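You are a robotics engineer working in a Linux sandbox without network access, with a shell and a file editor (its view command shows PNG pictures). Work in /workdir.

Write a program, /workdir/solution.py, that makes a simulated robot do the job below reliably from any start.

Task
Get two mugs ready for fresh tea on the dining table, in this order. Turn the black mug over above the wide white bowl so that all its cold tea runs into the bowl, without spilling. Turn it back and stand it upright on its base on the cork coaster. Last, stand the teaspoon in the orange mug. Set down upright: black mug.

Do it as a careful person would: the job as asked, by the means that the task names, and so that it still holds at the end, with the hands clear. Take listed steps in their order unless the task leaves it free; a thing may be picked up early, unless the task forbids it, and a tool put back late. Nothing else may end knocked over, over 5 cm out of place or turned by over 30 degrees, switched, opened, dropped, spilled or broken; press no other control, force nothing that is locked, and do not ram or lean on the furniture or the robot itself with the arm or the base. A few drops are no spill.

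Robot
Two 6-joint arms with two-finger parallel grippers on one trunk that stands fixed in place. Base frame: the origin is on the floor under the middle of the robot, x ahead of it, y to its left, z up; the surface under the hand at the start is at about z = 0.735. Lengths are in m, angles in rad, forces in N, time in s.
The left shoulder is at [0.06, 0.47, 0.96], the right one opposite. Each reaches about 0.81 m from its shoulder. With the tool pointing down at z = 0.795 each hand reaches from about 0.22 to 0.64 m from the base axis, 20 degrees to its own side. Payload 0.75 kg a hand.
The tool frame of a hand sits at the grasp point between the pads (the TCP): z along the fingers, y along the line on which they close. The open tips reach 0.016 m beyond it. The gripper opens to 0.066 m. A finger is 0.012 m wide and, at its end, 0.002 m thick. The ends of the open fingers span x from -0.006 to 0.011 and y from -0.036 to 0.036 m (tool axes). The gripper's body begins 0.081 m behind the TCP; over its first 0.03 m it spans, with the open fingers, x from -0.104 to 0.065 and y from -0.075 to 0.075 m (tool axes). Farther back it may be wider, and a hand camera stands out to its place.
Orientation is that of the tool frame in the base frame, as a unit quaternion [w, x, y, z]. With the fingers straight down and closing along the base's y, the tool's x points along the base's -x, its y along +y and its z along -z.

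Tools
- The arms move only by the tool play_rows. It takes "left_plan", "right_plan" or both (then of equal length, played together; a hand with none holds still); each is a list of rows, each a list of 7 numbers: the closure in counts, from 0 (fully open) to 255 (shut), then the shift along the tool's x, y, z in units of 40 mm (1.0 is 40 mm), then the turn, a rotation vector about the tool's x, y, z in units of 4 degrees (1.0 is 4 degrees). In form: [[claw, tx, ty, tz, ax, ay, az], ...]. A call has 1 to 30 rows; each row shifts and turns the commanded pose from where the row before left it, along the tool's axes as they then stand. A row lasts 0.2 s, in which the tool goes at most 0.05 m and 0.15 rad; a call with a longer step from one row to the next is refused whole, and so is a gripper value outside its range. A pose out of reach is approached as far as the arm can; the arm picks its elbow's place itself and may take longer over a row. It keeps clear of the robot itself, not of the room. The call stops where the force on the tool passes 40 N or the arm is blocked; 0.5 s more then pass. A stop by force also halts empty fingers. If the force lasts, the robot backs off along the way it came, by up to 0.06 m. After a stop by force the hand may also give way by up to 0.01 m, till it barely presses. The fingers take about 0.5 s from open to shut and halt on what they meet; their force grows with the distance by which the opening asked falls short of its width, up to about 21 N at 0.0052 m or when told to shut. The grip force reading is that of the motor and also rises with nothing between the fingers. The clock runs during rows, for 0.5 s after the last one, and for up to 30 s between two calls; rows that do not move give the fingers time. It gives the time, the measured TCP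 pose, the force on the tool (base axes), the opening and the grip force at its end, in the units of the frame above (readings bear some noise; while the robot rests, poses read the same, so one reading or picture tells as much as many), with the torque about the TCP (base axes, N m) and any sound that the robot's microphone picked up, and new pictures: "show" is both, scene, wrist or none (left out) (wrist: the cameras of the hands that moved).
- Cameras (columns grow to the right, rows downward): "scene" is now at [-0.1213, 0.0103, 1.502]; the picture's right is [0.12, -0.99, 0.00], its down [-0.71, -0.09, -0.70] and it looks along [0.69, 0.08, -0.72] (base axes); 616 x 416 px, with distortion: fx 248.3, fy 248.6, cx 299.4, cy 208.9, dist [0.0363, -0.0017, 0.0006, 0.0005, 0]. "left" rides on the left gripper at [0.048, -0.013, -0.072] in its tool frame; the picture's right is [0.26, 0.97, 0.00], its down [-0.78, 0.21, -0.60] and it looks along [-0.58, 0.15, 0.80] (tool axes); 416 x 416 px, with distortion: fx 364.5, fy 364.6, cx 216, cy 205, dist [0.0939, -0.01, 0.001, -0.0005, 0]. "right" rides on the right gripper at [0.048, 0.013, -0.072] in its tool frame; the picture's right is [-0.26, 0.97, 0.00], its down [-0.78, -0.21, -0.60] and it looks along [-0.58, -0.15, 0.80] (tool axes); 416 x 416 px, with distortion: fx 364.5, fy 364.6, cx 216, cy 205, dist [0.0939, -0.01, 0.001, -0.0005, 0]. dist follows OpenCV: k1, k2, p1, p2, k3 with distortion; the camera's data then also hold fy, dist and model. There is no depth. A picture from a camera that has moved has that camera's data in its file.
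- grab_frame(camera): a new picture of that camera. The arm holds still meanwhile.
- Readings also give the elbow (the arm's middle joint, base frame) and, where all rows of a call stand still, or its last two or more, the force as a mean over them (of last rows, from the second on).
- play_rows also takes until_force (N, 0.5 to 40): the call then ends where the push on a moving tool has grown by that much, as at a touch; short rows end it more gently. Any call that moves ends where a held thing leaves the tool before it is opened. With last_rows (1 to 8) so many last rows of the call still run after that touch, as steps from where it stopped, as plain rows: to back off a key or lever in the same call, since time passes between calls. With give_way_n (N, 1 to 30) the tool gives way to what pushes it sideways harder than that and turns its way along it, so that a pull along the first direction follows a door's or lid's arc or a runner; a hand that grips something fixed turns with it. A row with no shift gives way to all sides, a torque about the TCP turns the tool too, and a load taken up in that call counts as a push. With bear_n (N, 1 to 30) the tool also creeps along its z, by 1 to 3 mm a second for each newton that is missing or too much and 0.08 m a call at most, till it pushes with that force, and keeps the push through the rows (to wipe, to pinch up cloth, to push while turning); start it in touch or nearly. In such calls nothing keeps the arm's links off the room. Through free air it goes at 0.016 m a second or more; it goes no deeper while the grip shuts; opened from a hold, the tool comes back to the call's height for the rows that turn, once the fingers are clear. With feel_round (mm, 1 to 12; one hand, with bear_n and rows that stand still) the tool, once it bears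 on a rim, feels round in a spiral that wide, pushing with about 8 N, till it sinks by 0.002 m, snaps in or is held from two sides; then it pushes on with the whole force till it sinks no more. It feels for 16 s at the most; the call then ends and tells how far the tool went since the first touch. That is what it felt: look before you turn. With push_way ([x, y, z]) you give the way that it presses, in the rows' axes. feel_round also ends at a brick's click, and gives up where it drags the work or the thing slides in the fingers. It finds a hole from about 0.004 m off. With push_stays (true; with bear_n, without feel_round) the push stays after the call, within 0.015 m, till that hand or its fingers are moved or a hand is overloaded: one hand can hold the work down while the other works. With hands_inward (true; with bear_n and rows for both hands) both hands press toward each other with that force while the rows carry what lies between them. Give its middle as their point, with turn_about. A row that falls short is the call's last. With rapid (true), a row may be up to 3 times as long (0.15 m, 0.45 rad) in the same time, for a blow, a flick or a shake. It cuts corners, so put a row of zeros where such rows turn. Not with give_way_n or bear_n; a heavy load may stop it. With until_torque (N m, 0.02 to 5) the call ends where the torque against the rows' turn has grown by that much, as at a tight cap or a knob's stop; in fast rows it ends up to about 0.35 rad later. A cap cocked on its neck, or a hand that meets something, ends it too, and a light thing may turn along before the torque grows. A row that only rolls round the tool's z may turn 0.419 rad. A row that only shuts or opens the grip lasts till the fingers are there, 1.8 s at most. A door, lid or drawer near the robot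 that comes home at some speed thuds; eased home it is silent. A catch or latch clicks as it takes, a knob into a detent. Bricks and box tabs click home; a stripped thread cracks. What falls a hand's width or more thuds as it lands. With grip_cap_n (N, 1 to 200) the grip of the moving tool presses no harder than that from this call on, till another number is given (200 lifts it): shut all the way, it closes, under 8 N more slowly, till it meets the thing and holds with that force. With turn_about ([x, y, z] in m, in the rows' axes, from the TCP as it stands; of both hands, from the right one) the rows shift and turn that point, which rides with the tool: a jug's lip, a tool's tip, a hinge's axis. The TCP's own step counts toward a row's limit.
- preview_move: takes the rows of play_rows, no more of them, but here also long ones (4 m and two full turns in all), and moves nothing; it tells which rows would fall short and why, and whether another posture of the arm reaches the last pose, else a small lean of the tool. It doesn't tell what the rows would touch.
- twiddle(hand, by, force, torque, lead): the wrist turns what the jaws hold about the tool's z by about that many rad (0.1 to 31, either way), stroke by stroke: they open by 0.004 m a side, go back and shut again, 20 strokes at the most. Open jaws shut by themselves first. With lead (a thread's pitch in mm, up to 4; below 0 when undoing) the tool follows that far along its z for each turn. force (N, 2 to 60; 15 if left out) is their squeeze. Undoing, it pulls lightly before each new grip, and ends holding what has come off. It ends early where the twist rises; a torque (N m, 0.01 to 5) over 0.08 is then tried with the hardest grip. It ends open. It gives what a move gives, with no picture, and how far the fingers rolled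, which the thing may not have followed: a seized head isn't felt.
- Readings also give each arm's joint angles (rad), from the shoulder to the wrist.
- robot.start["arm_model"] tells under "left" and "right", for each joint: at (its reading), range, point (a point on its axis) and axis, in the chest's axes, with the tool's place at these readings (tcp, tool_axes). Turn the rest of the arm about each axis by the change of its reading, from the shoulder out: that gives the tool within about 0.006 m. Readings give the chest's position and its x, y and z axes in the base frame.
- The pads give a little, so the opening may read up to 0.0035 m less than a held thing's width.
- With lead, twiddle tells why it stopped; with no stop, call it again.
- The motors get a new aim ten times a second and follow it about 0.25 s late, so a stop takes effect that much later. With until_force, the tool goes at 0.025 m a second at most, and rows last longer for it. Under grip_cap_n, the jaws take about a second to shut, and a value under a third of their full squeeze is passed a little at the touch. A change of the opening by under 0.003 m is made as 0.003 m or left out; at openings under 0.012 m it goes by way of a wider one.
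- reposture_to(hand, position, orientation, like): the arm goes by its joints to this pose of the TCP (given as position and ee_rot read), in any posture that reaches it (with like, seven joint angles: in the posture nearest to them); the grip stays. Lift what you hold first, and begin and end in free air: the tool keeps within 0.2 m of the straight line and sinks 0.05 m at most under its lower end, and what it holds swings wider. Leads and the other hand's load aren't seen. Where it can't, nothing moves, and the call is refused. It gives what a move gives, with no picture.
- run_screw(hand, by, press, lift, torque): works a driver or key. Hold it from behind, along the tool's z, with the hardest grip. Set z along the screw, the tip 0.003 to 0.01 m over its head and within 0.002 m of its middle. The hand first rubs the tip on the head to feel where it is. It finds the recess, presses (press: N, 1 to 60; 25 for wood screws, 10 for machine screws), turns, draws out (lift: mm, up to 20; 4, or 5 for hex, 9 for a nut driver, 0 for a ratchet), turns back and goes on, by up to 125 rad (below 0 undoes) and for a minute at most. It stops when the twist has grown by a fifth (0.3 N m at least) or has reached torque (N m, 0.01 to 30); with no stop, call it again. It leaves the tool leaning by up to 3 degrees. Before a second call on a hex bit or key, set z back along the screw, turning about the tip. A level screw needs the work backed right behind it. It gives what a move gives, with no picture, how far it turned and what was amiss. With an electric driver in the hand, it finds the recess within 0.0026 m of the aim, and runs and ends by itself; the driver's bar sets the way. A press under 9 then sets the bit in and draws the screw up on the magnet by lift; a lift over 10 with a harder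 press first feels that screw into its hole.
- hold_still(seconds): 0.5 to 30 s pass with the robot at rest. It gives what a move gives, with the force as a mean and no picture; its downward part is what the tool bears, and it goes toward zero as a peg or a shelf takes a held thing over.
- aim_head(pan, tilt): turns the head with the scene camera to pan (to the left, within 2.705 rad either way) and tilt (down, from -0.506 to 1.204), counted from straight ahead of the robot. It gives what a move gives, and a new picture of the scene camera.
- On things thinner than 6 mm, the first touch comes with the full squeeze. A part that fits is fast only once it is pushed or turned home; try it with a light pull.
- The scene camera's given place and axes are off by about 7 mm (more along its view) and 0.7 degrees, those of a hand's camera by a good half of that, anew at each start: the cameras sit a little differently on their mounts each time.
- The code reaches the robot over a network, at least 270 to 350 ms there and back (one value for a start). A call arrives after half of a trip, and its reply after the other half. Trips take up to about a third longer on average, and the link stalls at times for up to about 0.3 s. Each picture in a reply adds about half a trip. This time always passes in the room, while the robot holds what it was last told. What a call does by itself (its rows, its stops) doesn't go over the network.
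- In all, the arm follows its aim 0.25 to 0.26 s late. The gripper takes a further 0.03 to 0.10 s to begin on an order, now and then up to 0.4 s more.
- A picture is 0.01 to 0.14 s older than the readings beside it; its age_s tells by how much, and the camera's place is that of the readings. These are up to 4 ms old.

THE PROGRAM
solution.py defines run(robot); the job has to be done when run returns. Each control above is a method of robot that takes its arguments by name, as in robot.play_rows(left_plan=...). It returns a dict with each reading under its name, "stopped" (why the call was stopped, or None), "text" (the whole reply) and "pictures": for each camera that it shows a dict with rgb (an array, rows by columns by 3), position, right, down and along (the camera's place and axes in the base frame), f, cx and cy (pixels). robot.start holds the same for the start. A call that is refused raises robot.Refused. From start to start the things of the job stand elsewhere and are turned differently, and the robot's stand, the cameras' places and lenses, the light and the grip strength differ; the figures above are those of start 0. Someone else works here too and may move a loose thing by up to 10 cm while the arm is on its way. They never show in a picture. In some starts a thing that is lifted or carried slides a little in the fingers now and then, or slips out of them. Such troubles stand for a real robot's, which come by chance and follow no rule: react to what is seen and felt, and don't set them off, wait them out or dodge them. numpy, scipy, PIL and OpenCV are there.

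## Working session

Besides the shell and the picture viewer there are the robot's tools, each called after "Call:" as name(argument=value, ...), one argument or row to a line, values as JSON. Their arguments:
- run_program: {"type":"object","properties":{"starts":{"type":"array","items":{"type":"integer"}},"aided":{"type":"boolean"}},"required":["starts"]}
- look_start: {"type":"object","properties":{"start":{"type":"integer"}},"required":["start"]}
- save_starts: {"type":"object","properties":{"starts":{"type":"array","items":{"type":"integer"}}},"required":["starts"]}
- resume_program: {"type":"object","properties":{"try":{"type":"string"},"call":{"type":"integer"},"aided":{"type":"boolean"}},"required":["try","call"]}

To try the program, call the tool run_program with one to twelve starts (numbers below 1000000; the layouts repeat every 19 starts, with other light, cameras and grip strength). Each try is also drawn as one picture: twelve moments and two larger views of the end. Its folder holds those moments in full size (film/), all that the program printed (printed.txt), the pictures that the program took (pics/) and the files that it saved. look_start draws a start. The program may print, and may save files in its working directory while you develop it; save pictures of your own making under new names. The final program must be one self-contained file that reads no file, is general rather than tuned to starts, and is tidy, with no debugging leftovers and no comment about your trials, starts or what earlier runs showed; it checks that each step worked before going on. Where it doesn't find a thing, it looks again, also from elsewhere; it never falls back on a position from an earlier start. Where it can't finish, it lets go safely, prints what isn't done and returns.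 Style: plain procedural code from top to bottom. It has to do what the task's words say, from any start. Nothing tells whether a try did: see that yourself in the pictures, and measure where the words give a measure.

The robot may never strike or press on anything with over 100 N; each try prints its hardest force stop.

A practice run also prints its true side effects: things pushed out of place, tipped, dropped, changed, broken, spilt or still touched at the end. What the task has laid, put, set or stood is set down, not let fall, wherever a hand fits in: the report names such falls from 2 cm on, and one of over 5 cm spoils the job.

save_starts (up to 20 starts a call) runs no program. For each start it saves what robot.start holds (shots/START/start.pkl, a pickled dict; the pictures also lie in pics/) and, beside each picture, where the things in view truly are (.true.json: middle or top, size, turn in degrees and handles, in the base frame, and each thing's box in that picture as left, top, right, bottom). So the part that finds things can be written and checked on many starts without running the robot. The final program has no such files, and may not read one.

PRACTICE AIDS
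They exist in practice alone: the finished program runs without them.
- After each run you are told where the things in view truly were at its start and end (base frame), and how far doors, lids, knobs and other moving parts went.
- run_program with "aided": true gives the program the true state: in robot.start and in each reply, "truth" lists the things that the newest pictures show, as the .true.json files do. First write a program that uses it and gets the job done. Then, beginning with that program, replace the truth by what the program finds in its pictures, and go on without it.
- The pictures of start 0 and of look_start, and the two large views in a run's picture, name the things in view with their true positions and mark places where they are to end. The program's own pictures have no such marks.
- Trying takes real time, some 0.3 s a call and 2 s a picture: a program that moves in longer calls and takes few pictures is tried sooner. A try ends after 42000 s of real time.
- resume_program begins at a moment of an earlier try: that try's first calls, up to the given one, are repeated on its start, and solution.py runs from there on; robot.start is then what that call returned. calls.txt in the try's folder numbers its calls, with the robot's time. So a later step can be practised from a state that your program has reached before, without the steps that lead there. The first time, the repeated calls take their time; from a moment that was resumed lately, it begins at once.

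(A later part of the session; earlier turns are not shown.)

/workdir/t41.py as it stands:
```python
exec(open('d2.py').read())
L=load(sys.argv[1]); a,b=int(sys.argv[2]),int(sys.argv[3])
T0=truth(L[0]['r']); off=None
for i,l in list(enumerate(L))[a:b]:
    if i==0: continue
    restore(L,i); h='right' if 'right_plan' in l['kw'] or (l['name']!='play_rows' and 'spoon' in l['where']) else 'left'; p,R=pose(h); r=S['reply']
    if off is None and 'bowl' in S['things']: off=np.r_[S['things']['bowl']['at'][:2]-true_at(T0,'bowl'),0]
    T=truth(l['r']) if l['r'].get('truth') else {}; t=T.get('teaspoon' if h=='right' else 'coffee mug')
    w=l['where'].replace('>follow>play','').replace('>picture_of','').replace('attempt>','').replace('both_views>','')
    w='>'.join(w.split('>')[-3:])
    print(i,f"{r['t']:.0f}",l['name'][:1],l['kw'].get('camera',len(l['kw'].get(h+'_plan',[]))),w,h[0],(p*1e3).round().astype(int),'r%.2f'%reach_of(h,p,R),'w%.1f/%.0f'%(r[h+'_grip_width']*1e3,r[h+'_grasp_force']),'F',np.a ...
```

Call:
run_program(
  starts=[10,12,13,14,15,16,17,18],
  aided=true,
)

```text
start 10: the program ran to its end; ended at 280 s after 164 calls; force stops 0; side effects: none; picture: runs/016_start10/film.png
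truly, at the start (base frame, m): coffee mug middle [0.327, 0.149, 0.781], turned -150.0 degrees; noodle bowl middle [0.537, -0.02, 0.773], turned 26.0 degrees; cork coaster middle [0.53, 0.204, 0.738], turned -59.0 degrees; teaspoon middle [0.298, -0.297, 0.74], turned -167.0 degrees; autumn mug middle [0.558, -0.231, 0.788], turned -72.0 degrees; plastic box lid middle [0.625, -0.425, 0.988], turned 130.0 degrees; oilcloth clip middle [0.232, -0.38, 0.723], turned 90.0 degrees
truly, at the end (base frame, m): coffee mug middle [0.536, 0.18, 0.787], turned -75.0 degrees; noodle bowl middle [0.537, -0.02, 0.773], turned 26.0 degrees; cork coaster middle [0.532, 0.203, 0.738], turned -59.0 degrees; teaspoon middle [0.568, -0.225, 0.804], turned 57.0 degrees; autumn mug middle [0.558, -0.231, 0.788], turned -72.0 degrees; plastic box lid middle [0.625, -0.425, 0.988], turned 130.0 degrees; plastic tub middle [0.445, -0.51, 0.805], turned 90.0 degrees; oilcloth clip middle [0.232, -0.38, 0.723], turned 90.0 degrees
Trouble: the teaspoon is out of sight
Trouble: the right arm was stopped (stopped in row 6 (right hand): the held thing left the tool; the commanded pose is now the measured one)
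The job is done.
calls 165 t 280.3

start 12: the program ran to its end; ended at 183 s after 119 calls; force stops 14, the hardest at 40 N; side effects: none; picture: runs/016_start12/film.png
truly, at the start (base frame, m): coffee mug middle [0.357, 0.144, 0.781], turned -110.0 degrees; noodle bowl middle [0.551, -0.001, 0.773], turned -79.0 degrees; cork coaster middle [0.508, 0.393, 0.738], turned 173.0 degrees; teaspoon middle [0.318, -0.136, 0.74], turned 94.0 degrees; autumn mug middle [0.588, -0.239, 0.788], turned -130.0 degrees; plastic box lid middle [0.625, -0.375, 0.988], turned 130.0 degrees; oilcloth clip middle [0.232, -0.33, 0.723], turned 90.0 degrees; plastic tub middle [0.445, -0.46, 0.805], turned 90.0 degrees
truly, at the end (base frame, m): coffee mug middle [0.367, 0.135, 0.781], turned -96.0 degrees; noodle bowl middle [0.551, -0.002, 0.773], turned -80.0 degrees; cork coaster middle [0.508, 0.393, 0.738], turned 173.0 degrees; teaspoon middle [0.318, -0.136, 0.74], turned 94.0 degrees; autumn mug middle [0.588, -0.239, 0.788], turned -130.0 degrees; plastic tub middle [0.445, -0.46, 0.805], turned 90.0 degrees; plastic box lid middle [0.625, -0.375, 0.988], turned 130.0 degrees; oilcloth clip middle [0.232, -0.33, 0.723], turned 90.0 degrees
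asured one)
Trouble: the left arm was stopped (stopped in row 3 (left hand): the force on the tool passed its limit at 40 N (the readings are from after the stop); the commanded pose is now the measured one)
Trouble: the left arm was stopped (stopped in row 3 (left hand): the force on the tool passed its limit at 40 N (the readings are from after the stop); the commanded pose is now the measured one)
Trouble: the left arm was stopped (stopped in row 5 (left hand): the force on the tool passed its limit at 40 N (the readings are from after the stop); the commanded pose is now the measured one)
Trouble: the left arm was stopped (stopped in row 4 (left hand): the force on the tool passed its limit at 40 N (the readings are from after the stop); the commanded pose is now the measured one)
Trouble: the left arm was stopped (stopped in row 4 (left hand): the force on the tool passed its limit at 40 N (the readings are from after the stop); the commanded pose is now the measured one)
Trouble: the left arm was stopped (stopped in row 4 (left hand): the force on the tool passed its limit at 40 N (the readings are from after the stop); the commanded pose is now the measured one)
Trouble: the left arm was stopped (stopped in row 5 (left hand): the force on the tool passed its limit at 40 N (the readings are from after the stop); the commanded pose is now the measured one)
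Trouble: the left arm was stopped (stopped in row 4 (left hand): the force on the tool passed its limit at 40 N (the readings are from after the stop); the commanded pose is now the measured one)
Trouble: the left arm was stopped (stopped in row 4 (left hand): the force on the tool passed its limit at 40 N (the readings are from after the stop); the commanded pose is now the measured one)
Trouble: the left arm was stopped (stopped in row 4 (left hand): the force on the tool passed its limit at 40 N (the readings are from after the stop); the commanded pose is now the measured one)
Trouble: the left arm was stopped (stopped in row 4 (left hand): the force on the tool passed its limit at 40 N (the readings are from after the stop); the commanded pose is now the measured one)
Trouble: the left arm was stopped (stopped in row 4 (left hand): the force on the tool passed its limit at 40 N (the readings are from after the stop); the commanded pose is now the measured one)
Not done: empty the black mug into the bowl; stand the black mug on the coaster; stand the teaspoon in the orange mug
calls 120 t 183.3

start 13: the program ran to its end; ended at 223 s after 119 calls; force stops 0; side effects: none; picture: runs/016_start13/film.png
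truly, at the start (base frame, m): coffee mug middle [0.331, 0.179, 0.781], turned -34.0 degrees; noodle bowl middle [0.472, -0.022, 0.773], turned 15.0 degrees; cork coaster middle [0.625, 0.295, 0.738], turned -86.0 degrees; teaspoon middle [0.338, -0.287, 0.74], turned 67.0 degrees; autumn mug middle [0.566, -0.228, 0.788], turned -12.0 degrees; oilcloth clip middle [0.232, -0.38, 0.723], turned 90.0 degrees; plastic box lid middle [0.625, -0.425, 0.988], turned 130.0 degrees
truly, at the end (base frame, m): coffee mug middle [0.608, 0.301, 0.787], turned 131.0 degrees; noodle bowl middle [0.472, -0.022, 0.773], turned 15.0 degrees; cork coaster middle [0.624, 0.294, 0.738], turned -85.0 degrees; teaspoon middle [0.559, -0.23, 0.801], turned 65.0 degrees; autumn mug middle [0.566, -0.228, 0.788], turned -12.0 degrees; plastic box lid middle [0.625, -0.425, 0.988], turned 130.0 degrees; plastic tub middle [0.45, -0.514, 0.805], turned 89.0 degrees; oilcloth clip middle [0.232, -0.38, 0.723], turned 90.0 degrees
Trouble: the teaspoon is out of sight
The job is done.
calls 120 t 223.1

start 14: the program ran to its end; ended at 228 s after 127 calls; force stops 0; side effects: spilled 9 ml or g; something was spilt; picture: runs/016_start14/film.png
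truly, at the start (base frame, m): coffee mug middle [0.425, 0.186, 0.781], turned -148.0 degrees; noodle bowl middle [0.46, -0.028, 0.773], turned 167.0 degrees; cork coaster middle [0.626, 0.309, 0.738], turned 117.0 degrees; teaspoon middle [0.404, -0.244, 0.74], turned 153.0 degrees; autumn mug middle [0.625, -0.242, 0.788], turned 14.0 degrees; oilcloth clip middle [0.232, -0.38, 0.723], turned 90.0 degrees; plastic box lid middle [0.625, -0.425, 0.988], turned 130.0 degrees; plastic tub middle [0.445, -0.51, 0.805], turned 90.0 degrees
truly, at the end (base frame, m): coffee mug middle [0.608, 0.289, 0.787], turned -132.0 degrees; noodle bowl middle [0.46, -0.028, 0.773], turned 167.0 degrees; cork coaster middle [0.626, 0.309, 0.738], turned 117.0 degrees; teaspoon middle [0.618, -0.26, 0.803], turned 48.0 degrees; autumn mug middle [0.625, -0.242, 0.788], turned 14.0 degrees; plastic box lid middle [0.625, -0.425, 0.988], turned 130.0 degrees; plastic tub middle [0.445, -0.51, 0.805], turned 90.0 degrees; oilcloth clip middle [0.232, -0.38, 0.723], turned 90.0 degrees
Trouble: the left arm was stopped (stopped in row 4 (left hand): the held thing left the tool; the commanded pose is now the measured one)
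The job is done.
calls 128 t 227.6

start 15: the program ran to its end; ended at 250 s after 133 calls; force stops 0; side effects: none; picture: runs/016_start15/film.png
truly, at the start (base frame, m): coffee mug middle [0.309, 0.138, 0.781], turned -139.0 degrees; noodle bowl middle [0.539, 0.043, 0.773], turned 159.0 degrees; cork coaster middle [0.489, 0.336, 0.738], turned -132.0 degrees; teaspoon middle [0.428, -0.268, 0.74], turned -95.0 degrees; autumn mug middle [0.631, -0.22, 0.788], turned 8.0 degrees; oilcloth clip middle [0.232, -0.38, 0.723], turned 90.0 degrees
truly, at the end (base frame, m): coffee mug middle [0.499, 0.313, 0.787], turned -61.0 degrees; noodle bowl middle [0.539, 0.043, 0.773], turned 159.0 degrees; cork coaster middle [0.489, 0.336, 0.738], turned -132.0 degrees; teaspoon middle [0.629, -0.234, 0.804], turned 60.0 degrees; autumn mug middle [0.631, -0.22, 0.788], turned 8.0 degrees; plastic box lid middle [0.625, -0.425, 0.988], turned 130.0 degrees; plastic tub middle [0.445, -0.51, 0.805], turned 90.0 degrees; oilcloth clip middle [0.232, -0.38, 0.723], turned 90.0 degrees
Trouble: the left arm was stopped (stopped in row 4 (left hand): the held thing left the tool; the commanded pose is now the measured one)
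The job is done.
calls 134 t 250.1

start 16: the program ran to its end; ended at 184 s after 108 calls; force stops 11, the hardest at 40 N; side effects: none; picture: runs/016_start16/film.png
truly, at the start (base frame, m): coffee mug middle [0.327, 0.145, 0.781], turned 38.0 degrees; noodle bowl middle [0.537, -0.027, 0.773], turned -73.0 degrees; cork coaster middle [0.576, 0.194, 0.738], turned -93.0 degrees; teaspoon middle [0.357, -0.176, 0.74], turned 173.0 degrees; autumn mug middle [0.506, -0.233, 0.788], turned -85.0 degrees; oilcloth clip middle [0.232, -0.38, 0.723], turned 90.0 degrees; plastic box lid middle [0.625, -0.425, 0.988], turned 130.0 degrees
truly, at the end (base frame, m): coffee mug middle [0.324, 0.128, 0.781], turned 71.0 degrees; noodle bowl middle [0.537, -0.027, 0.773], turned -73.0 degrees; cork coaster middle [0.576, 0.194, 0.738], turned -93.0 degrees; teaspoon middle [0.357, -0.176, 0.74], turned 173.0 degrees; autumn mug middle [0.506, -0.233, 0.788], turned -85.0 degrees; plastic box lid middle [0.625, -0.425, 0.988], turned 130.0 degrees; plastic tub middle [0.445, -0.51, 0.805], turned 90.0 degrees; oilcloth clip middle [0.232, -0.38, 0.723], turned 90.0 degrees
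Trouble: the left arm was stopped (stopped in row 12 (left hand): the force on the tool passed its limit at 40 N (the readings are from after the stop); the commanded pose is now the measured one)
Trouble: the left arm was stopped (stopped in row 9 (left hand): the force on the tool passed its limit at 40 N (the readings are from after the stop); the commanded pose is now the measured one)
Trouble: the left arm was stopped (stopped in row 3 (left hand): the force on the tool passed its limit at 40 N (the readings are from after the stop); the commanded pose is now the measured one)
Trouble: the left arm was stopped (stopped in row 4 (left hand): the force on the tool passed its limit at 40 N (the readings are from after the stop); the commanded pose is now the measured one)
Trouble: the left arm was stopped (stopped in row 4 (left hand): the force on the tool passed its limit at 40 N (the readings are from after the stop); the commanded pose is now the measured one)
Trouble: the left arm was stopped (stopped in row 4 (left hand): the force on the tool passed its limit at 40 N (the readings are from after the stop); the commanded pose is now the measured one)
Trouble: the left arm was stopped (stopped in row 4 (left hand): the force on the tool passed its limit at 40 N (the readings are from after the stop); the commanded pose is now the measured one)
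Trouble: the left arm was stopped (stopped in row 4 (left hand): the force on the tool passed its limit at 40 N (the readings are from after the stop); the commanded pose is now the measured one)
Trouble: the left arm was stopped (stopped in row 5 (left hand): the force on the tool passed its limit at 40 N (the readings are from after the stop); the commanded pose is now the measured one)
Trouble: the left arm was stopped (stopped in row 4 (left hand): the force on the tool passed its limit at 40 N (the readings are from after the stop); the commanded pose is now the measured one)
Trouble: the left arm was stopped (stopped in row 4 (left hand): the force on the tool passed its limit at 40 N (the readings are from after the stop); the commanded pose is now the measured one)
Not done: empty the black mug into the bowl; stand the black mug on the coaster; stand the teaspoon in the orange mug
calls 109 t 183.7

start 17: the program ran to its end; ended at 194 s after 107 calls; force stops 0; side effects: none; picture: runs/016_start17/film.png
truly, at the start (base frame, m): coffee mug middle [0.353, 0.243, 0.781], turned -151.0 degrees; noodle bowl middle [0.409, -0.025, 0.773], turned 160.0 degrees; cork coaster middle [0.631, 0.281, 0.738], turned -126.0 degrees; teaspoon middle [0.422, -0.216, 0.74], turned -137.0 degrees; autumn mug middle [0.629, -0.241, 0.788], turned 163.0 degrees; oilcloth clip middle [0.232, -0.38, 0.723], turned 90.0 degrees; plastic box lid middle [0.625, -0.425, 0.988], turned 130.0 degrees
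truly, at the end (base frame, m): coffee mug middle [0.638, 0.261, 0.787], turned -59.0 degrees; noodle bowl middle [0.409, -0.025, 0.773], turned 160.0 degrees; cork coaster middle [0.631, 0.281, 0.738], turned -126.0 degrees; teaspoon middle [0.658, -0.253, 0.801], turned 67.0 degrees; autumn mug middle [0.629, -0.241, 0.788], turned 163.0 degrees; plastic box lid middle [0.625, -0.425, 0.988], turned 130.0 degrees; plastic tub middle [0.445, -0.51, 0.805], turned 90.0 degrees; oilcloth clip middle [0.232, -0.38, 0.723], turned 90.0 degrees
The job is done.
calls 108 t 194.3

start 18: the program ran to its end; ended at 189 s after 104 calls; force stops 0; side effects: none; picture: runs/016_start18/film.png
truly, at the start (base frame, m): coffee mug middle [0.354, 0.211, 0.781], turned -8.0 degrees; noodle bowl middle [0.417, 0.032, 0.773], turned 5.0 degrees; cork coaster middle [0.581, 0.352, 0.738], turned 115.0 degrees; teaspoon middle [0.389, -0.218, 0.74], turned -131.0 degrees; autumn mug middle [0.552, -0.182, 0.788], turned 166.0 degrees; oilcloth clip middle [0.232, -0.33, 0.723], turned 90.0 degrees
truly, at the end (base frame, m): coffee mug middle [0.568, 0.359, 0.787], turned 138.0 degrees; noodle bowl middle [0.417, 0.032, 0.773], turned 5.0 degrees; cork coaster middle [0.582, 0.351, 0.738], turned 114.0 degrees; teaspoon middle [0.585, -0.195, 0.803], turned 64.0 degrees; autumn mug middle [0.552, -0.182, 0.788], turned 166.0 degrees; plastic tub middle [0.445, -0.46, 0.805], turned 90.0 degrees; plastic box lid middle [0.625, -0.375, 0.988], turned 130.0 degrees; oilcloth clip middle [0.232, -0.33, 0.723], turned 90.0 degrees
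The job is done.
calls 105 t 188.5
```

```bash
cd /workdir; python t41.py 016_start12 5 50 | cut -c1-200; python t41.py 016_start16 5 50 | cut -c1-200
```

```text
5 17 p 18 empty_mug>pick_up_mug>swing l [402 164 957] r0.44 w66.0/0 F [-6  5  2] T [362 147 781] y-110 t 0 
6 17 g left empty_mug>pick_up_mug>wrist_view l [404 163 959] r0.44 w66.0/0 F [-6  5  2] T [362 147 781] y-110 t 0 
7 17 g scene empty_mug>pick_up_mug>scene_view l [404 163 959] r0.44 w66.0/0 F [-6  5  2] T [362 147 781] y-110 t 0 
8 20 p 4 empty_mug>pick_up_mug>go_straight l [407 166 866] r0.41 w66.0/0 F [ 1 -1  6] T [362 147 781] y-110 t 0 
9 20 g left empty_mug>pick_up_mug>wrist_view l [408 166 866] r0.41 w66.0/0 F [ 1 -1  6] T [362 147 781] y-110 t 0 
10 20 g scene empty_mug>pick_up_mug>scene_view l [408 166 866] r0.41 w66.0/0 F [ 1 -1  6] T [362 147 781] y-110 t 0 
11 22 p 1 empty_mug>pick_up_mug>go_straight l [404 169 854] r0.40 w31.9/0 F [1 0 7] T [362 147 781] y-110 t 0 
12 24 p 6 empty_mug>pick_up_mug>go_straight l [405 169 813] r0.40 w31.9/0 F [ 3 -2  6] T [362 147 781] y-110 t 0 
13 25 p 3 pick_up_mug>set_claw>play l [406 170 812] r0.40 w7.0/33 F [3 0 9] T [360 152 783] y-115 t 2 
14 27 p 5 empty_mug>pick_up_mug>go_straight l [408 172 855] r0.40 w6.0/33 F [  0   0 -15] T [364 151 823] y-112 t 5 
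15 30 p 8 empty_mug>watch>swing r [ 282 -259 1014] r0.34 w66.0/0 F [0 0 6] T [ 323 -133  740] y94 t 0 
16 32 p 4 carry>rise>go_straight l [408 172 933] r0.42 w5.8/33 F [  2  -1 -12] T [364 149 902] y-112 t 5 
17 34 p 6 empty_mug>carry l [506  76 939] r0.54 w5.8/33 F [-18  14  -6] T [468  41 908] y-96 t 5 
18 35 p 1 empty_mug>carry>go_straight l [508  75 938] r0.54 w5.8/34 F [-18  12  -4] T [470  40 907] y-96 t 5 
19 35 g right empty_mug>wrist_view l [508  75 938] r0.54 w5.8/34 F [-18  12  -4] T [470  40 907] y-96 t 5 
20 35 g scene empty_mug>scene_view l [508  75 938] r0.54 w5.8/34 F [-18  12  -4] T [470  40 907] y-96 t 5 
21 38 p 7 empty_mug l [547  33 941] r0.54 w5.8/33 F [-19  11  -1] T [507   3 905] y-121 t 28 
22 38 g right empty_mug>wrist_view l [547  33 941] r0.54 w5.8/33 F [-19  11  -1] T [508   3 905] y-121 t 28 
23 38 g scene empty_mug>scene_view l [547  33 941] r0.54 w5.8/33 F [-19  11  -1] T [508   3 906] y-121 t 28 
24 41 p 6 empty_mug l [579  -4 944] r0.55 w5.8/33 F [-20  13  -1] T [546 -33 899] y-137 t 49 
25 41 g right empty_mug>wrist_view l [579  -4 944] r0.55 w5.8/33 F [-20  13  -1] T [547 -33 899] y-138 t 49 
26 41 g scene empty_mug>scene_view l [579  -4 944] r0.55 w5.8/33 F [-20  13  -1] T [547 -33 900] y-138 t 49 
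27 47 p 19 empty_mug l [577 -22 924] r0.54 w5.8/34 F [  7  -4 -10] T [574 -50 873] y-146 t 80 
28 48 p 15 empty_mug l [560 -18 915] r0.52 w5.8/32 F [-14  10   0] T [567 -46 865] y-143 t 89 in row 6 (left hand): the force on the tool passed i
29 51 h 0 recover l [561 -18 915] r0.52 w5.8/33 F [-12   8   0] T [568 -47 865] y-143 t 89 
30 52 p 1 recover>relax l [561 -19 916] r0.52 w5.8/33 F [-16  10   1] T [569 -47 867] y-143 t 89 
31 53 p 1 recover>relax r [ 280 -257 1009] r0.34 w66.0/0 F [6 7 1] T [ 323 -133  740] y94 t 0 
32 54 p 3 recover>set_claw>play r [ 279 -258 1008] r0.34 w66.0/0 F [6 6 1] T [ 323 -133  740] y94 t 0 
33 57 p 18 recover>turn_back l [580 -16 915] r0.54 w5.8/33 F [0 1 1] T [564 -42 861] y-149 t 68 in row 10 (left hand): the force on the tool passed 
34 59 h 0 recover l [580 -16 914] r0.54 w5.8/33 F [ 4 -2 -1] T [564 -42 861] y-149 t 68 
35 60 p 1 recover>relax l [580 -16 914] r0.54 w5.8/34 F [0 0 0] T [564 -42 860] y-149 t 68 
36 61 p 1 recover>relax r [ 278 -257 1009] r0.34 w66.0/0 F [1 2 2] T [ 323 -133  740] y94 t 0 
37 62 p 3 recover>set_claw>play r [ 278 -256 1009] r0.34 w66.0/0 F [1 3 2] T [ 323 -133  740] y94 t 0 
38 64 p 18 recover>turn_back l [575 -13 902] r0.54 w5.8/33 F [-10   7   0] T [557 -38 849] y-149 t 65 in row 3 (left hand): the force on the tool passed i
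39 66 h 0 recover l [575 -13 902] r0.54 w5.8/33 F [-8  6  0] T [557 -38 849] y-149 t 65 
40 67 p 1 recover>relax l [575 -13 902] r0.54 w5.8/33 F [-7  6  0] T [557 -38 849] y-149 t 65 
41 68 p 1 recover>relax r [ 278 -256 1009] r0.34 w66.0/0 F [ 0 -2 -3] T [ 323 -133  740] y94 t 0 
42 69 p 3 recover>set_claw>play r [ 278 -256 1009] r0.34 w66.0/0 F [ 0 -2 -2] T [ 323 -133  740] y94 t 0 
43 71 p 18 recover>turn_back l [574 -12 899] r0.54 w5.8/32 F [ 3 -3 -1] T [554 -37 847] y-149 t 63 in row 3 (left hand): the force on the tool passed i
44 73 h 0 recover l [574 -12 899] r0.54 w5.8/33 F [ 2 -2  0] T [554 -37 846] y-149 t 63 
45 74 p 1 recover>relax l [574 -12 898] r0.54 w5.8/33 F [ 1 -1  0] T [554 -37 846] y-149 t 63 
46 75 p 1 recover>relax r [ 278 -256 1008] r0.34 w66.0/0 F [-1 -4 -1] T [ 323 -133  740] y94 t 0 
47 76 p 3 recover>set_claw>play r [ 278 -256 1008] r0.34 w66.0/0 F [ 0 -3 -1] T [ 323 -133  740] y94 t 0 
48 78 p 19 recover>turn_back l [573 -10 894] r0.54 w5.8/33 F [ 8 -5 -1] T [549 -34 843] y-147 t 59 in row 5 (left hand): the force on the tool passed i
49 80 h 0 recover l [573 -10 894] r0.54 w5.8/32 F [ 6 -2 -1] T [549 -34 843] y-147 t 59 
5 17 p 14 empty_mug>pick_up_mug>swing l [332 119 959] r0.46 w66.0/0 F [-10  10  -2] T [314 152 781] y38 t 0 
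6 17 g left empty_mug>pick_up_mug>wrist_view l [332 118 958] r0.46 w66.0/0 F [-10  10  -2] T [314 152 781] y38 t 0 
7 17 g scene empty_mug>pick_up_mug>scene_view l [332 118 958] r0.46 w66.0/0 F [-10  10  -2] T [314 152 781] y38 t 0 
8 20 p 4 empty_mug>pick_up_mug>go_straight l [330 125 865] r0.43 w66.0/0 F [ 2 -2  6] T [314 152 781] y38 t 0 
9 20 g left empty_mug>pick_up_mug>wrist_view l [330 124 865] r0.43 w66.0/0 F [ 2 -2  6] T [314 152 781] y38 t 0 
10 20 g scene empty_mug>pick_up_mug>scene_view l [330 124 865] r0.43 w66.0/0 F [ 2 -2  6] T [314 152 781] y38 t 0 
11 23 p 1 empty_mug>pick_up_mug>go_straight l [330 123 851] r0.42 w32.0/0 F [ 2 -2  6] T [314 152 781] y38 t 0 
12 25 p 5 empty_mug>pick_up_mug>go_straight l [331 122 814] r0.42 w32.0/0 F [ 3 -3  7] T [314 152 781] y38 t 0 
13 26 p 3 pick_up_mug>set_claw>play l [330 121 813] r0.42 w6.8/33 F [ 4 -2  9] T [315 152 782] y37 t 1 
14 28 p 5 empty_mug>pick_up_mug>go_straight l [331 123 856] r0.42 w6.6/33 F [  0   0 -13] T [316 152 821] y36 t 2 
15 31 p 7 empty_mug>watch>swing r [ 249 -281 1017] r0.33 w66.0/0 F [9 7 4] T [ 344 -169  740] y173 t 0 
16 33 p 4 carry>rise>go_straight l [331 122 936] r0.45 w6.6/32 F [  2   0 -13] T [317 151 901] y36 t 3 
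17 36 p 9 empty_mug>carry l [476  61 938] r0.54 w6.6/33 F [-18  15  -7] T [447  68 904] y84 t 2 
18 36 p 1 empty_mug>carry>go_straight l [476  60 939] r0.54 w6.6/33 F [-13  12  -7] T [448  68 905] y84 t 2 
19 36 g right empty_mug>wrist_view l [476  60 939] r0.54 w6.6/33 F [-13  12  -7] T [448  68 905] y84 t 2 
20 36 g scene empty_mug>scene_view l [476  60 939] r0.54 w6.6/33 F [-13  12  -7] T [448  68 905] y84 t 2 
21 40 p 7 empty_mug l [514  13 948] r0.54 w6.6/33 F [-18  13  -2] T [500  20 904] y60 t 26 
22 40 g right empty_mug>wrist_view l [514  13 948] r0.54 w6.6/33 F [-18  13  -2] T [501  18 905] y60 t 27 
23 40 g scene empty_mug>scene_view l [514  13 948] r0.54 w6.6/33 F [-18  13  -2] T [501  18 905] y60 t 27 
24 43 p 6 empty_mug l [544 -26 943] r0.55 w6.3/33 F [-18  13   1] T [549 -27 897] y43 t 49 
25 43 g right empty_mug>wrist_view l [544 -26 943] r0.55 w6.3/33 F [-18  13   1] T [549 -27 897] y43 t 49 
26 43 g scene empty_mug>scene_view l [544 -26 943] r0.55 w6.3/33 F [-18  13   1] T [549 -27 897] y43 t 49 
27 49 p 20 empty_mug l [543 -43 927] r0.54 w5.3/33 F [-7  6  2] T [575 -58 894] y30 t 81 
28 53 p 15 empty_mug l [507 -29 925] r0.50 w5.3/32 F [ 3 -3  3] T [550 -46 920] y58 t 107 
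29 56 p 8 empty_mug l [482 -13 952] r0.50 w5.3/34 F [-13  11   7] T [521 -21 977] y111 t 135 
30 58 p 6 empty_mug l [477 -13 998] r0.53 w5.3/33 F [-6  5  4] T [ 504   -8 1036] y135 t 153 
31 60 h 0 empty_mug l [477 -13 997] r0.53 w5.3/33 F [-4  4  4] T [ 504   -7 1036] y135 t 153 
32 64 p 17 empty_mug>turn_back l [513 -35 931] r0.51 w5.3/33 F [ -1   0 -13] T [555 -52 917] y43 t 99 
33 68 p 17 empty_mug>turn_back l [542 -38 940] r0.54 w4.5/33 F [-7  5  1] T [564 -52 899] y24 t 71 in row 12 (left hand): the force on the tool passed 
34 70 h 0 recover l [542 -38 939] r0.54 w4.5/33 F [ 4 -2  0] T [564 -51 898] y24 t 71 
35 71 p 1 recover>relax l [542 -38 939] r0.54 w4.5/33 F [-4  3  0] T [564 -51 898] y24 t 71 
36 72 p 1 recover>relax r [ 246 -280 1016] r0.32 w66.0/0 F [ 0 -2  6] T [ 344 -169  740] y173 t 0 
37 74 p 3 recover>set_claw>play r [ 245 -280 1016] r0.32 w66.0/0 F [-2 -2  2] T [ 344 -169  740] y173 t 0 
38 76 p 18 recover>turn_back l [536 -25 908] r0.54 w4.4/33 F [-7  5 -1] T [544 -34 861] y30 t 57 in row 9 (left hand): the force on the tool passed i
39 78 h 0 recover l [536 -25 908] r0.54 w4.5/34 F [-6  4  0] T [544 -34 861] y30 t 57 
40 79 p 1 recover>relax l [536 -25 908] r0.54 w4.5/33 F [-10   7   0] T [544 -34 861] y30 t 57 
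41 80 p 1 recover>relax r [ 246 -280 1016] r0.32 w66.0/0 F [-2  0  2] T [ 344 -169  740] y173 t 0 
42 82 p 3 recover>set_claw>play r [ 246 -280 1016] r0.32 w66.0/0 F [-1  0  2] T [ 344 -169  740] y173 t 0 
43 83 p 17 recover>turn_back l [533 -22 900] r0.54 w4.5/33 F [ 2 -2 -1] T [539 -30 852] y31 t 55 in row 3 (left hand): the force on the tool passed i
44 86 h 0 recover l [533 -22 899] r0.54 w4.4/33 F [ 3 -1 -1] T [539 -30 852] y31 t 55 
45 87 p 1 recover>relax l [533 -22 900] r0.54 w4.4/33 F [ 6 -3  0] T [539 -30 852] y31 t 55 
46 88 p 1 recover>relax r [ 246 -280 1016] r0.32 w66.0/0 F [ 0  0 -1] T [ 344 -169  740] y173 t 0 
47 89 p 3 recover>set_claw>play r [ 245 -280 1016] r0.32 w66.0/0 F [ 1  0 -1] T [ 344 -169  740] y173 t 0 
48 91 p 16 recover>turn_back l [529 -16 890] r0.54 w4.4/33 F [ 7 -4 -1] T [531 -22 843] y35 t 50 in row 4 (left hand): the force on the tool passed i
49 93 h 0 recover l [530 -17 891] r0.54 w4.4/33 F [ 5 -2  0] T [531 -22 843] y34 t 50 
```

```bash
cd /workdir; python t41.py 016_start14 5 45 | cut -c1-200; python t41.py 016_start15 5 30 | cut -c1-200; cat t40.py
```

```text
5 17 p 14 empty_mug>pick_up_mug>swing l [470 178 956] r0.53 w65.9/0 F [-16   9  -3] T [418 189 781] y-148 t 0 
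6 17 g left empty_mug>pick_up_mug>wrist_view l [469 179 955] r0.53 w65.9/0 F [-16   9  -3] T [418 189 781] y-148 t 0 
7 17 g scene empty_mug>pick_up_mug>scene_view l [469 179 955] r0.53 w65.9/0 F [-16   9  -3] T [418 189 781] y-148 t 0 
8 20 p 4 empty_mug>pick_up_mug>go_straight l [472 186 863] r0.50 w65.9/0 F [ 3 -1  6] T [418 189 781] y-148 t 0 
9 20 g left empty_mug>pick_up_mug>wrist_view l [472 186 863] r0.50 w65.9/0 F [ 3 -1  6] T [418 189 781] y-148 t 0 
10 20 g scene empty_mug>pick_up_mug>scene_view l [472 186 863] r0.50 w65.9/0 F [ 3 -1  6] T [418 189 781] y-148 t 0 
11 22 p 1 empty_mug>pick_up_mug>go_straight l [473 187 852] r0.50 w31.8/0 F [-1  0  5] T [418 189 781] y-148 t 0 
12 24 p 5 empty_mug>pick_up_mug>go_straight l [473 187 814] r0.50 w31.8/0 F [1 0 6] T [418 189 781] y-148 t 0 
13 26 p 3 pick_up_mug>set_claw>play l [472 187 813] r0.50 w7.4/33 F [-9  5  6] T [417 194 782] y-153 t 1 
14 28 p 5 empty_mug>pick_up_mug>go_straight l [472 191 854] r0.50 w7.8/34 F [  1   0 -13] T [417 198 823] y-154 t 1 
15 30 p 8 empty_mug>watch>swing r [ 203 -311 1018] r0.29 w65.9/0 F [8 6 6] T [ 397 -241  740] y153 t 0 
16 33 p 4 carry>rise>go_straight l [472 190 942] r0.52 w0.0/26 F [-10   4  -3] T [490 124 783] y-149 t 12 in row 4 (left hand): the held thing left the tool; 
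17 35 h 0 recover l [473 190 942] r0.52 w0.0/26 F [-10   4  -2] T [497 130 781] y-154 t 0 
18 36 p 1 recover>relax l [473 190 942] r0.52 w0.0/25 F [0 0 2] T [497 130 781] y-154 t 0 
19 38 p 3 recover>set_claw>play l [474 190 942] r0.52 w38.1/0 F [ 0 -1  0] T [497 130 781] y-154 t 0 
20 39 p 1 recover>relax r [ 202 -310 1015] r0.29 w65.9/0 F [-3 -6 -6] T [ 397 -241  740] y153 t 0 
21 40 p 3 recover>set_claw>play r [ 202 -310 1016] r0.29 w65.9/0 F [-5 -4 -2] T [ 397 -241  740] y153 t 0 
22 42 p 3 park>rise>go_straight l [473 190 995] r0.54 w38.1/0 F [ 1 -2 -7] T [497 130 781] y-154 t 0 
23 45 p 14 recover>park>swing l [ 265  472 1153] r0.44 w65.9/0 F [10 -1  8] T [497 130 781] y-154 t 0 
24 48 p 8 recover>park>swing r [ 274 -467 1144] r0.44 w65.9/0 F [ -9   1 -10] T [ 397 -241  740] y153 t 0 
25 48 g scene pick_up_mug>search>scene_view l [ 264  472 1151] r0.44 w65.9/0 F [10 -1  6] T [497 130 781] y-154 t 0 
26 54 p 23 empty_mug>pick_up_mug>swing l [541 150 953] r0.54 w65.9/0 F [-18  11  -2] T [497 130 781] y-154 t 0 
27 54 g left empty_mug>pick_up_mug>wrist_view l [541 150 953] r0.54 w65.9/0 F [-18  11  -2] T [497 130 781] y-154 t 0 
28 54 g scene empty_mug>pick_up_mug>scene_view l [541 150 953] r0.54 w65.9/0 F [-18  11  -2] T [497 130 781] y-154 t 0 
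29 56 p 1 empty_mug>pick_up_mug>swing l [546 160 960] r0.54 w65.9/0 F [ 22 -13   1] T [497 130 781] y-154 t 0 
30 56 g left empty_mug>pick_up_mug>wrist_view l [546 161 960] r0.54 w65.9/0 F [ 22 -13   1] T [497 130 781] y-154 t 0 
31 56 g scene empty_mug>pick_up_mug>scene_view l [546 161 960] r0.54 w65.9/0 F [ 22 -13   1] T [497 130 781] y-154 t 0 
32 59 p 5 empty_mug>pick_up_mug>go_straight l [548 161 867] r0.51 w65.9/0 F [2 0 6] T [497 130 781] y-154 t 0 
33 59 g left empty_mug>pick_up_mug>wrist_view l [548 161 866] r0.51 w65.9/0 F [2 0 6] T [497 130 781] y-154 t 0 
34 59 g scene empty_mug>pick_up_mug>scene_view l [548 161 866] r0.51 w65.9/0 F [2 0 6] T [497 130 781] y-154 t 0 
35 61 p 1 empty_mug>pick_up_mug>go_straight l [548 162 852] r0.51 w31.8/0 F [ 2 -2  6] T [497 130 781] y-154 t 0 
36 63 p 5 empty_mug>pick_up_mug>go_straight l [547 161 813] r0.51 w31.8/0 F [ 4 -1  6] T [497 130 781] y-154 t 0 
37 65 p 3 pick_up_mug>set_claw>play l [548 160 813] r0.51 w6.7/33 F [ 6 -4  9] T [497 132 782] y-155 t 1 
38 67 p 5 empty_mug>pick_up_mug>go_straight l [546 161 853] r0.51 w6.3/33 F [  0  -1 -12] T [496 134 819] y-155 t 1 
39 69 p 8 empty_mug>watch>swing r [ 205 -311 1020] r0.29 w65.9/0 F [7 7 6] T [ 397 -241  740] y153 t 0 
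40 71 p 4 carry>rise>go_straight l [548 163 935] r0.53 w6.3/33 F [  3  -1 -12] T [499 135 901] y-155 t 2 
41 73 p 7 empty_mug>carry l [439  31 945] r0.54 w6.3/33 F [-16  17  -6] T [382  24 910] y179 t 2 
42 74 p 1 empty_mug>carry>go_straight l [439  31 940] r0.54 w6.3/33 F [-17  18  -5] T [381  23 906] y180 t 2 
43 74 g right empty_mug>wrist_view l [439  31 940] r0.54 w6.3/33 F [-17  18  -5] T [381  23 906] y180 t 2 
44 74 g scene empty_mug>scene_view l [439  31 940] r0.54 w6.3/33 F [-17  18  -5] T [381  23 906] y180 t 2 
5 18 p 16 empty_mug>pick_up_mug>swing l [354 114 962] r0.45 w65.9/0 F [-9 10 -1] T [308 124 781] y-139 t 0 
6 18 g left empty_mug>pick_up_mug>wrist_view l [356 113 963] r0.45 w65.9/0 F [-9 10 -1] T [308 124 781] y-139 t 0 
7 18 g scene empty_mug>pick_up_mug>scene_view l [356 113 963] r0.45 w65.9/0 F [-9 10 -1] T [308 124 781] y-139 t 0 
8 21 p 5 empty_mug>pick_up_mug>go_straight l [355 126 862] r0.41 w65.9/0 F [ 2 -1  5] T [308 124 781] y-139 t 0 
9 21 g left empty_mug>pick_up_mug>wrist_view l [354 126 862] r0.41 w65.9/0 F [ 2 -1  5] T [308 124 781] y-139 t 0 
10 21 g scene empty_mug>pick_up_mug>scene_view l [354 126 862] r0.41 w65.9/0 F [ 2 -1  5] T [308 124 781] y-139 t 0 
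11 24 p 1 empty_mug>pick_up_mug>go_straight l [356 124 851] r0.41 w31.9/0 F [-9  8  4] T [308 124 781] y-139 t 0 
12 26 p 1 empty_mug>pick_up_mug>go_straight l [357 122 854] r0.41 w31.9/0 F [-4  3 -5] T [308 124 781] y-139 t 0 
13 28 p 6 empty_mug>pick_up_mug>go_straight l [354 122 816] r0.40 w31.9/0 F [ 2 -2  7] T [308 124 781] y-139 t 0 
14 30 p 3 pick_up_mug>set_claw>play l [354 123 814] r0.40 w6.5/26 F [-6  4  4] T [305 125 781] y-139 t 1 
15 32 p 5 empty_mug>pick_up_mug>go_straight l [355 125 858] r0.41 w5.9/26 F [  0   0 -13] T [306 123 824] y-137 t 3 
16 34 p 8 empty_mug>watch>swing r [ 276 -245 1014] r0.36 w65.9/0 F [1 1 8] T [ 427 -282  740] y-95 t 0 
17 37 p 4 carry>rise>go_straight l [356 124 933] r0.43 w0.0/21 F [1 0 1] T [329 106 781] y-119 t 0 in row 4 (left hand): the held thing left the tool; 
18 39 h 0 recover l [356 124 933] r0.43 w0.0/21 F [ 2 -1  0] T [329 106 781] y-119 t 0 
19 40 p 1 recover>relax l [356 124 933] r0.43 w0.0/21 F [ 0 -1  1] T [329 106 781] y-119 t 0 
20 42 p 3 recover>set_claw>play l [356 124 933] r0.43 w38.0/0 F [ 2 -2  2] T [329 106 781] y-119 t 0 
21 43 p 1 recover>relax r [ 274 -243 1013] r0.36 w65.9/0 F [  0  -1 -10] T [ 427 -282  740] y-95 t 0 
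22 44 p 3 recover>set_claw>play r [ 274 -243 1014] r0.36 w65.9/0 F [ 1  0 -9] T [ 427 -282  740] y-95 t 0 
23 46 p 4 park>rise>go_straight l [357 125 999] r0.45 w38.0/0 F [ 2 -2 -8] T [329 106 781] y-119 t 0 
24 50 p 16 recover>park>swing l [ 268  471 1152] r0.44 w65.9/0 F [10  0  6] T [329 106 781] y-119 t 0 
25 53 p 8 recover>park>swing r [ 266 -471 1157] r0.45 w65.9/0 F [  0   0 -10] T [ 427 -282  740] y-95 t 0 
26 53 g scene pick_up_mug>search>scene_view l [ 266  472 1152] r0.44 w65.9/0 F [9 0 5] T [329 106 781] y-119 t 0 
27 59 p 18 empty_mug>pick_up_mug>swing l [369 112 953] r0.44 w65.9/0 F [-7  7  1] T [329 106 781] y-119 t 0 
28 59 g left empty_mug>pick_up_mug>wrist_view l [369 112 953] r0.44 w65.9/0 F [-7  7  1] T [329 106 781] y-119 t 0 
29 59 g scene empty_mug>pick_up_mug>scene_view l [369 112 953] r0.44 w65.9/0 F [-7  7  1] T [329 106 781] y-119 t 0 
exec(open('d2.py').read())
for r in sys.argv[1:]:
    L=load(r); print(r)
    for i,l in enumerate(L):
        if l['name']!='play_rows' or 'left_plan' not in l['kw'] or not len(l['S']['left']['load']): continue
        restore(L,i); p,R=pose('left'); q=joints('left'); qa=inverse('left',*S['left']['aim'])+S['left']['offset']; F=np.array(S['reply']['left_ft_force'])
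        print(i,f"{S['reply']['t']:.0f}",l['where'].replace('>follow>play','')[:38].ljust(38),'r %.3f lev %.2f z %.3f tilt %3.0f'%(reach_of('left',p,R),np.linalg.norm((p-SHOULDER['left'])[:2]),p[2],D(np.arccos((R@S['hold']['up'])[2]))),'q23',D(q[1:3]),'cmd-q',D(wrap(qa-q))[1:3],'|F| %.0f'%np.linalg.norm(F),S['reply']['stopped'] or '')
```

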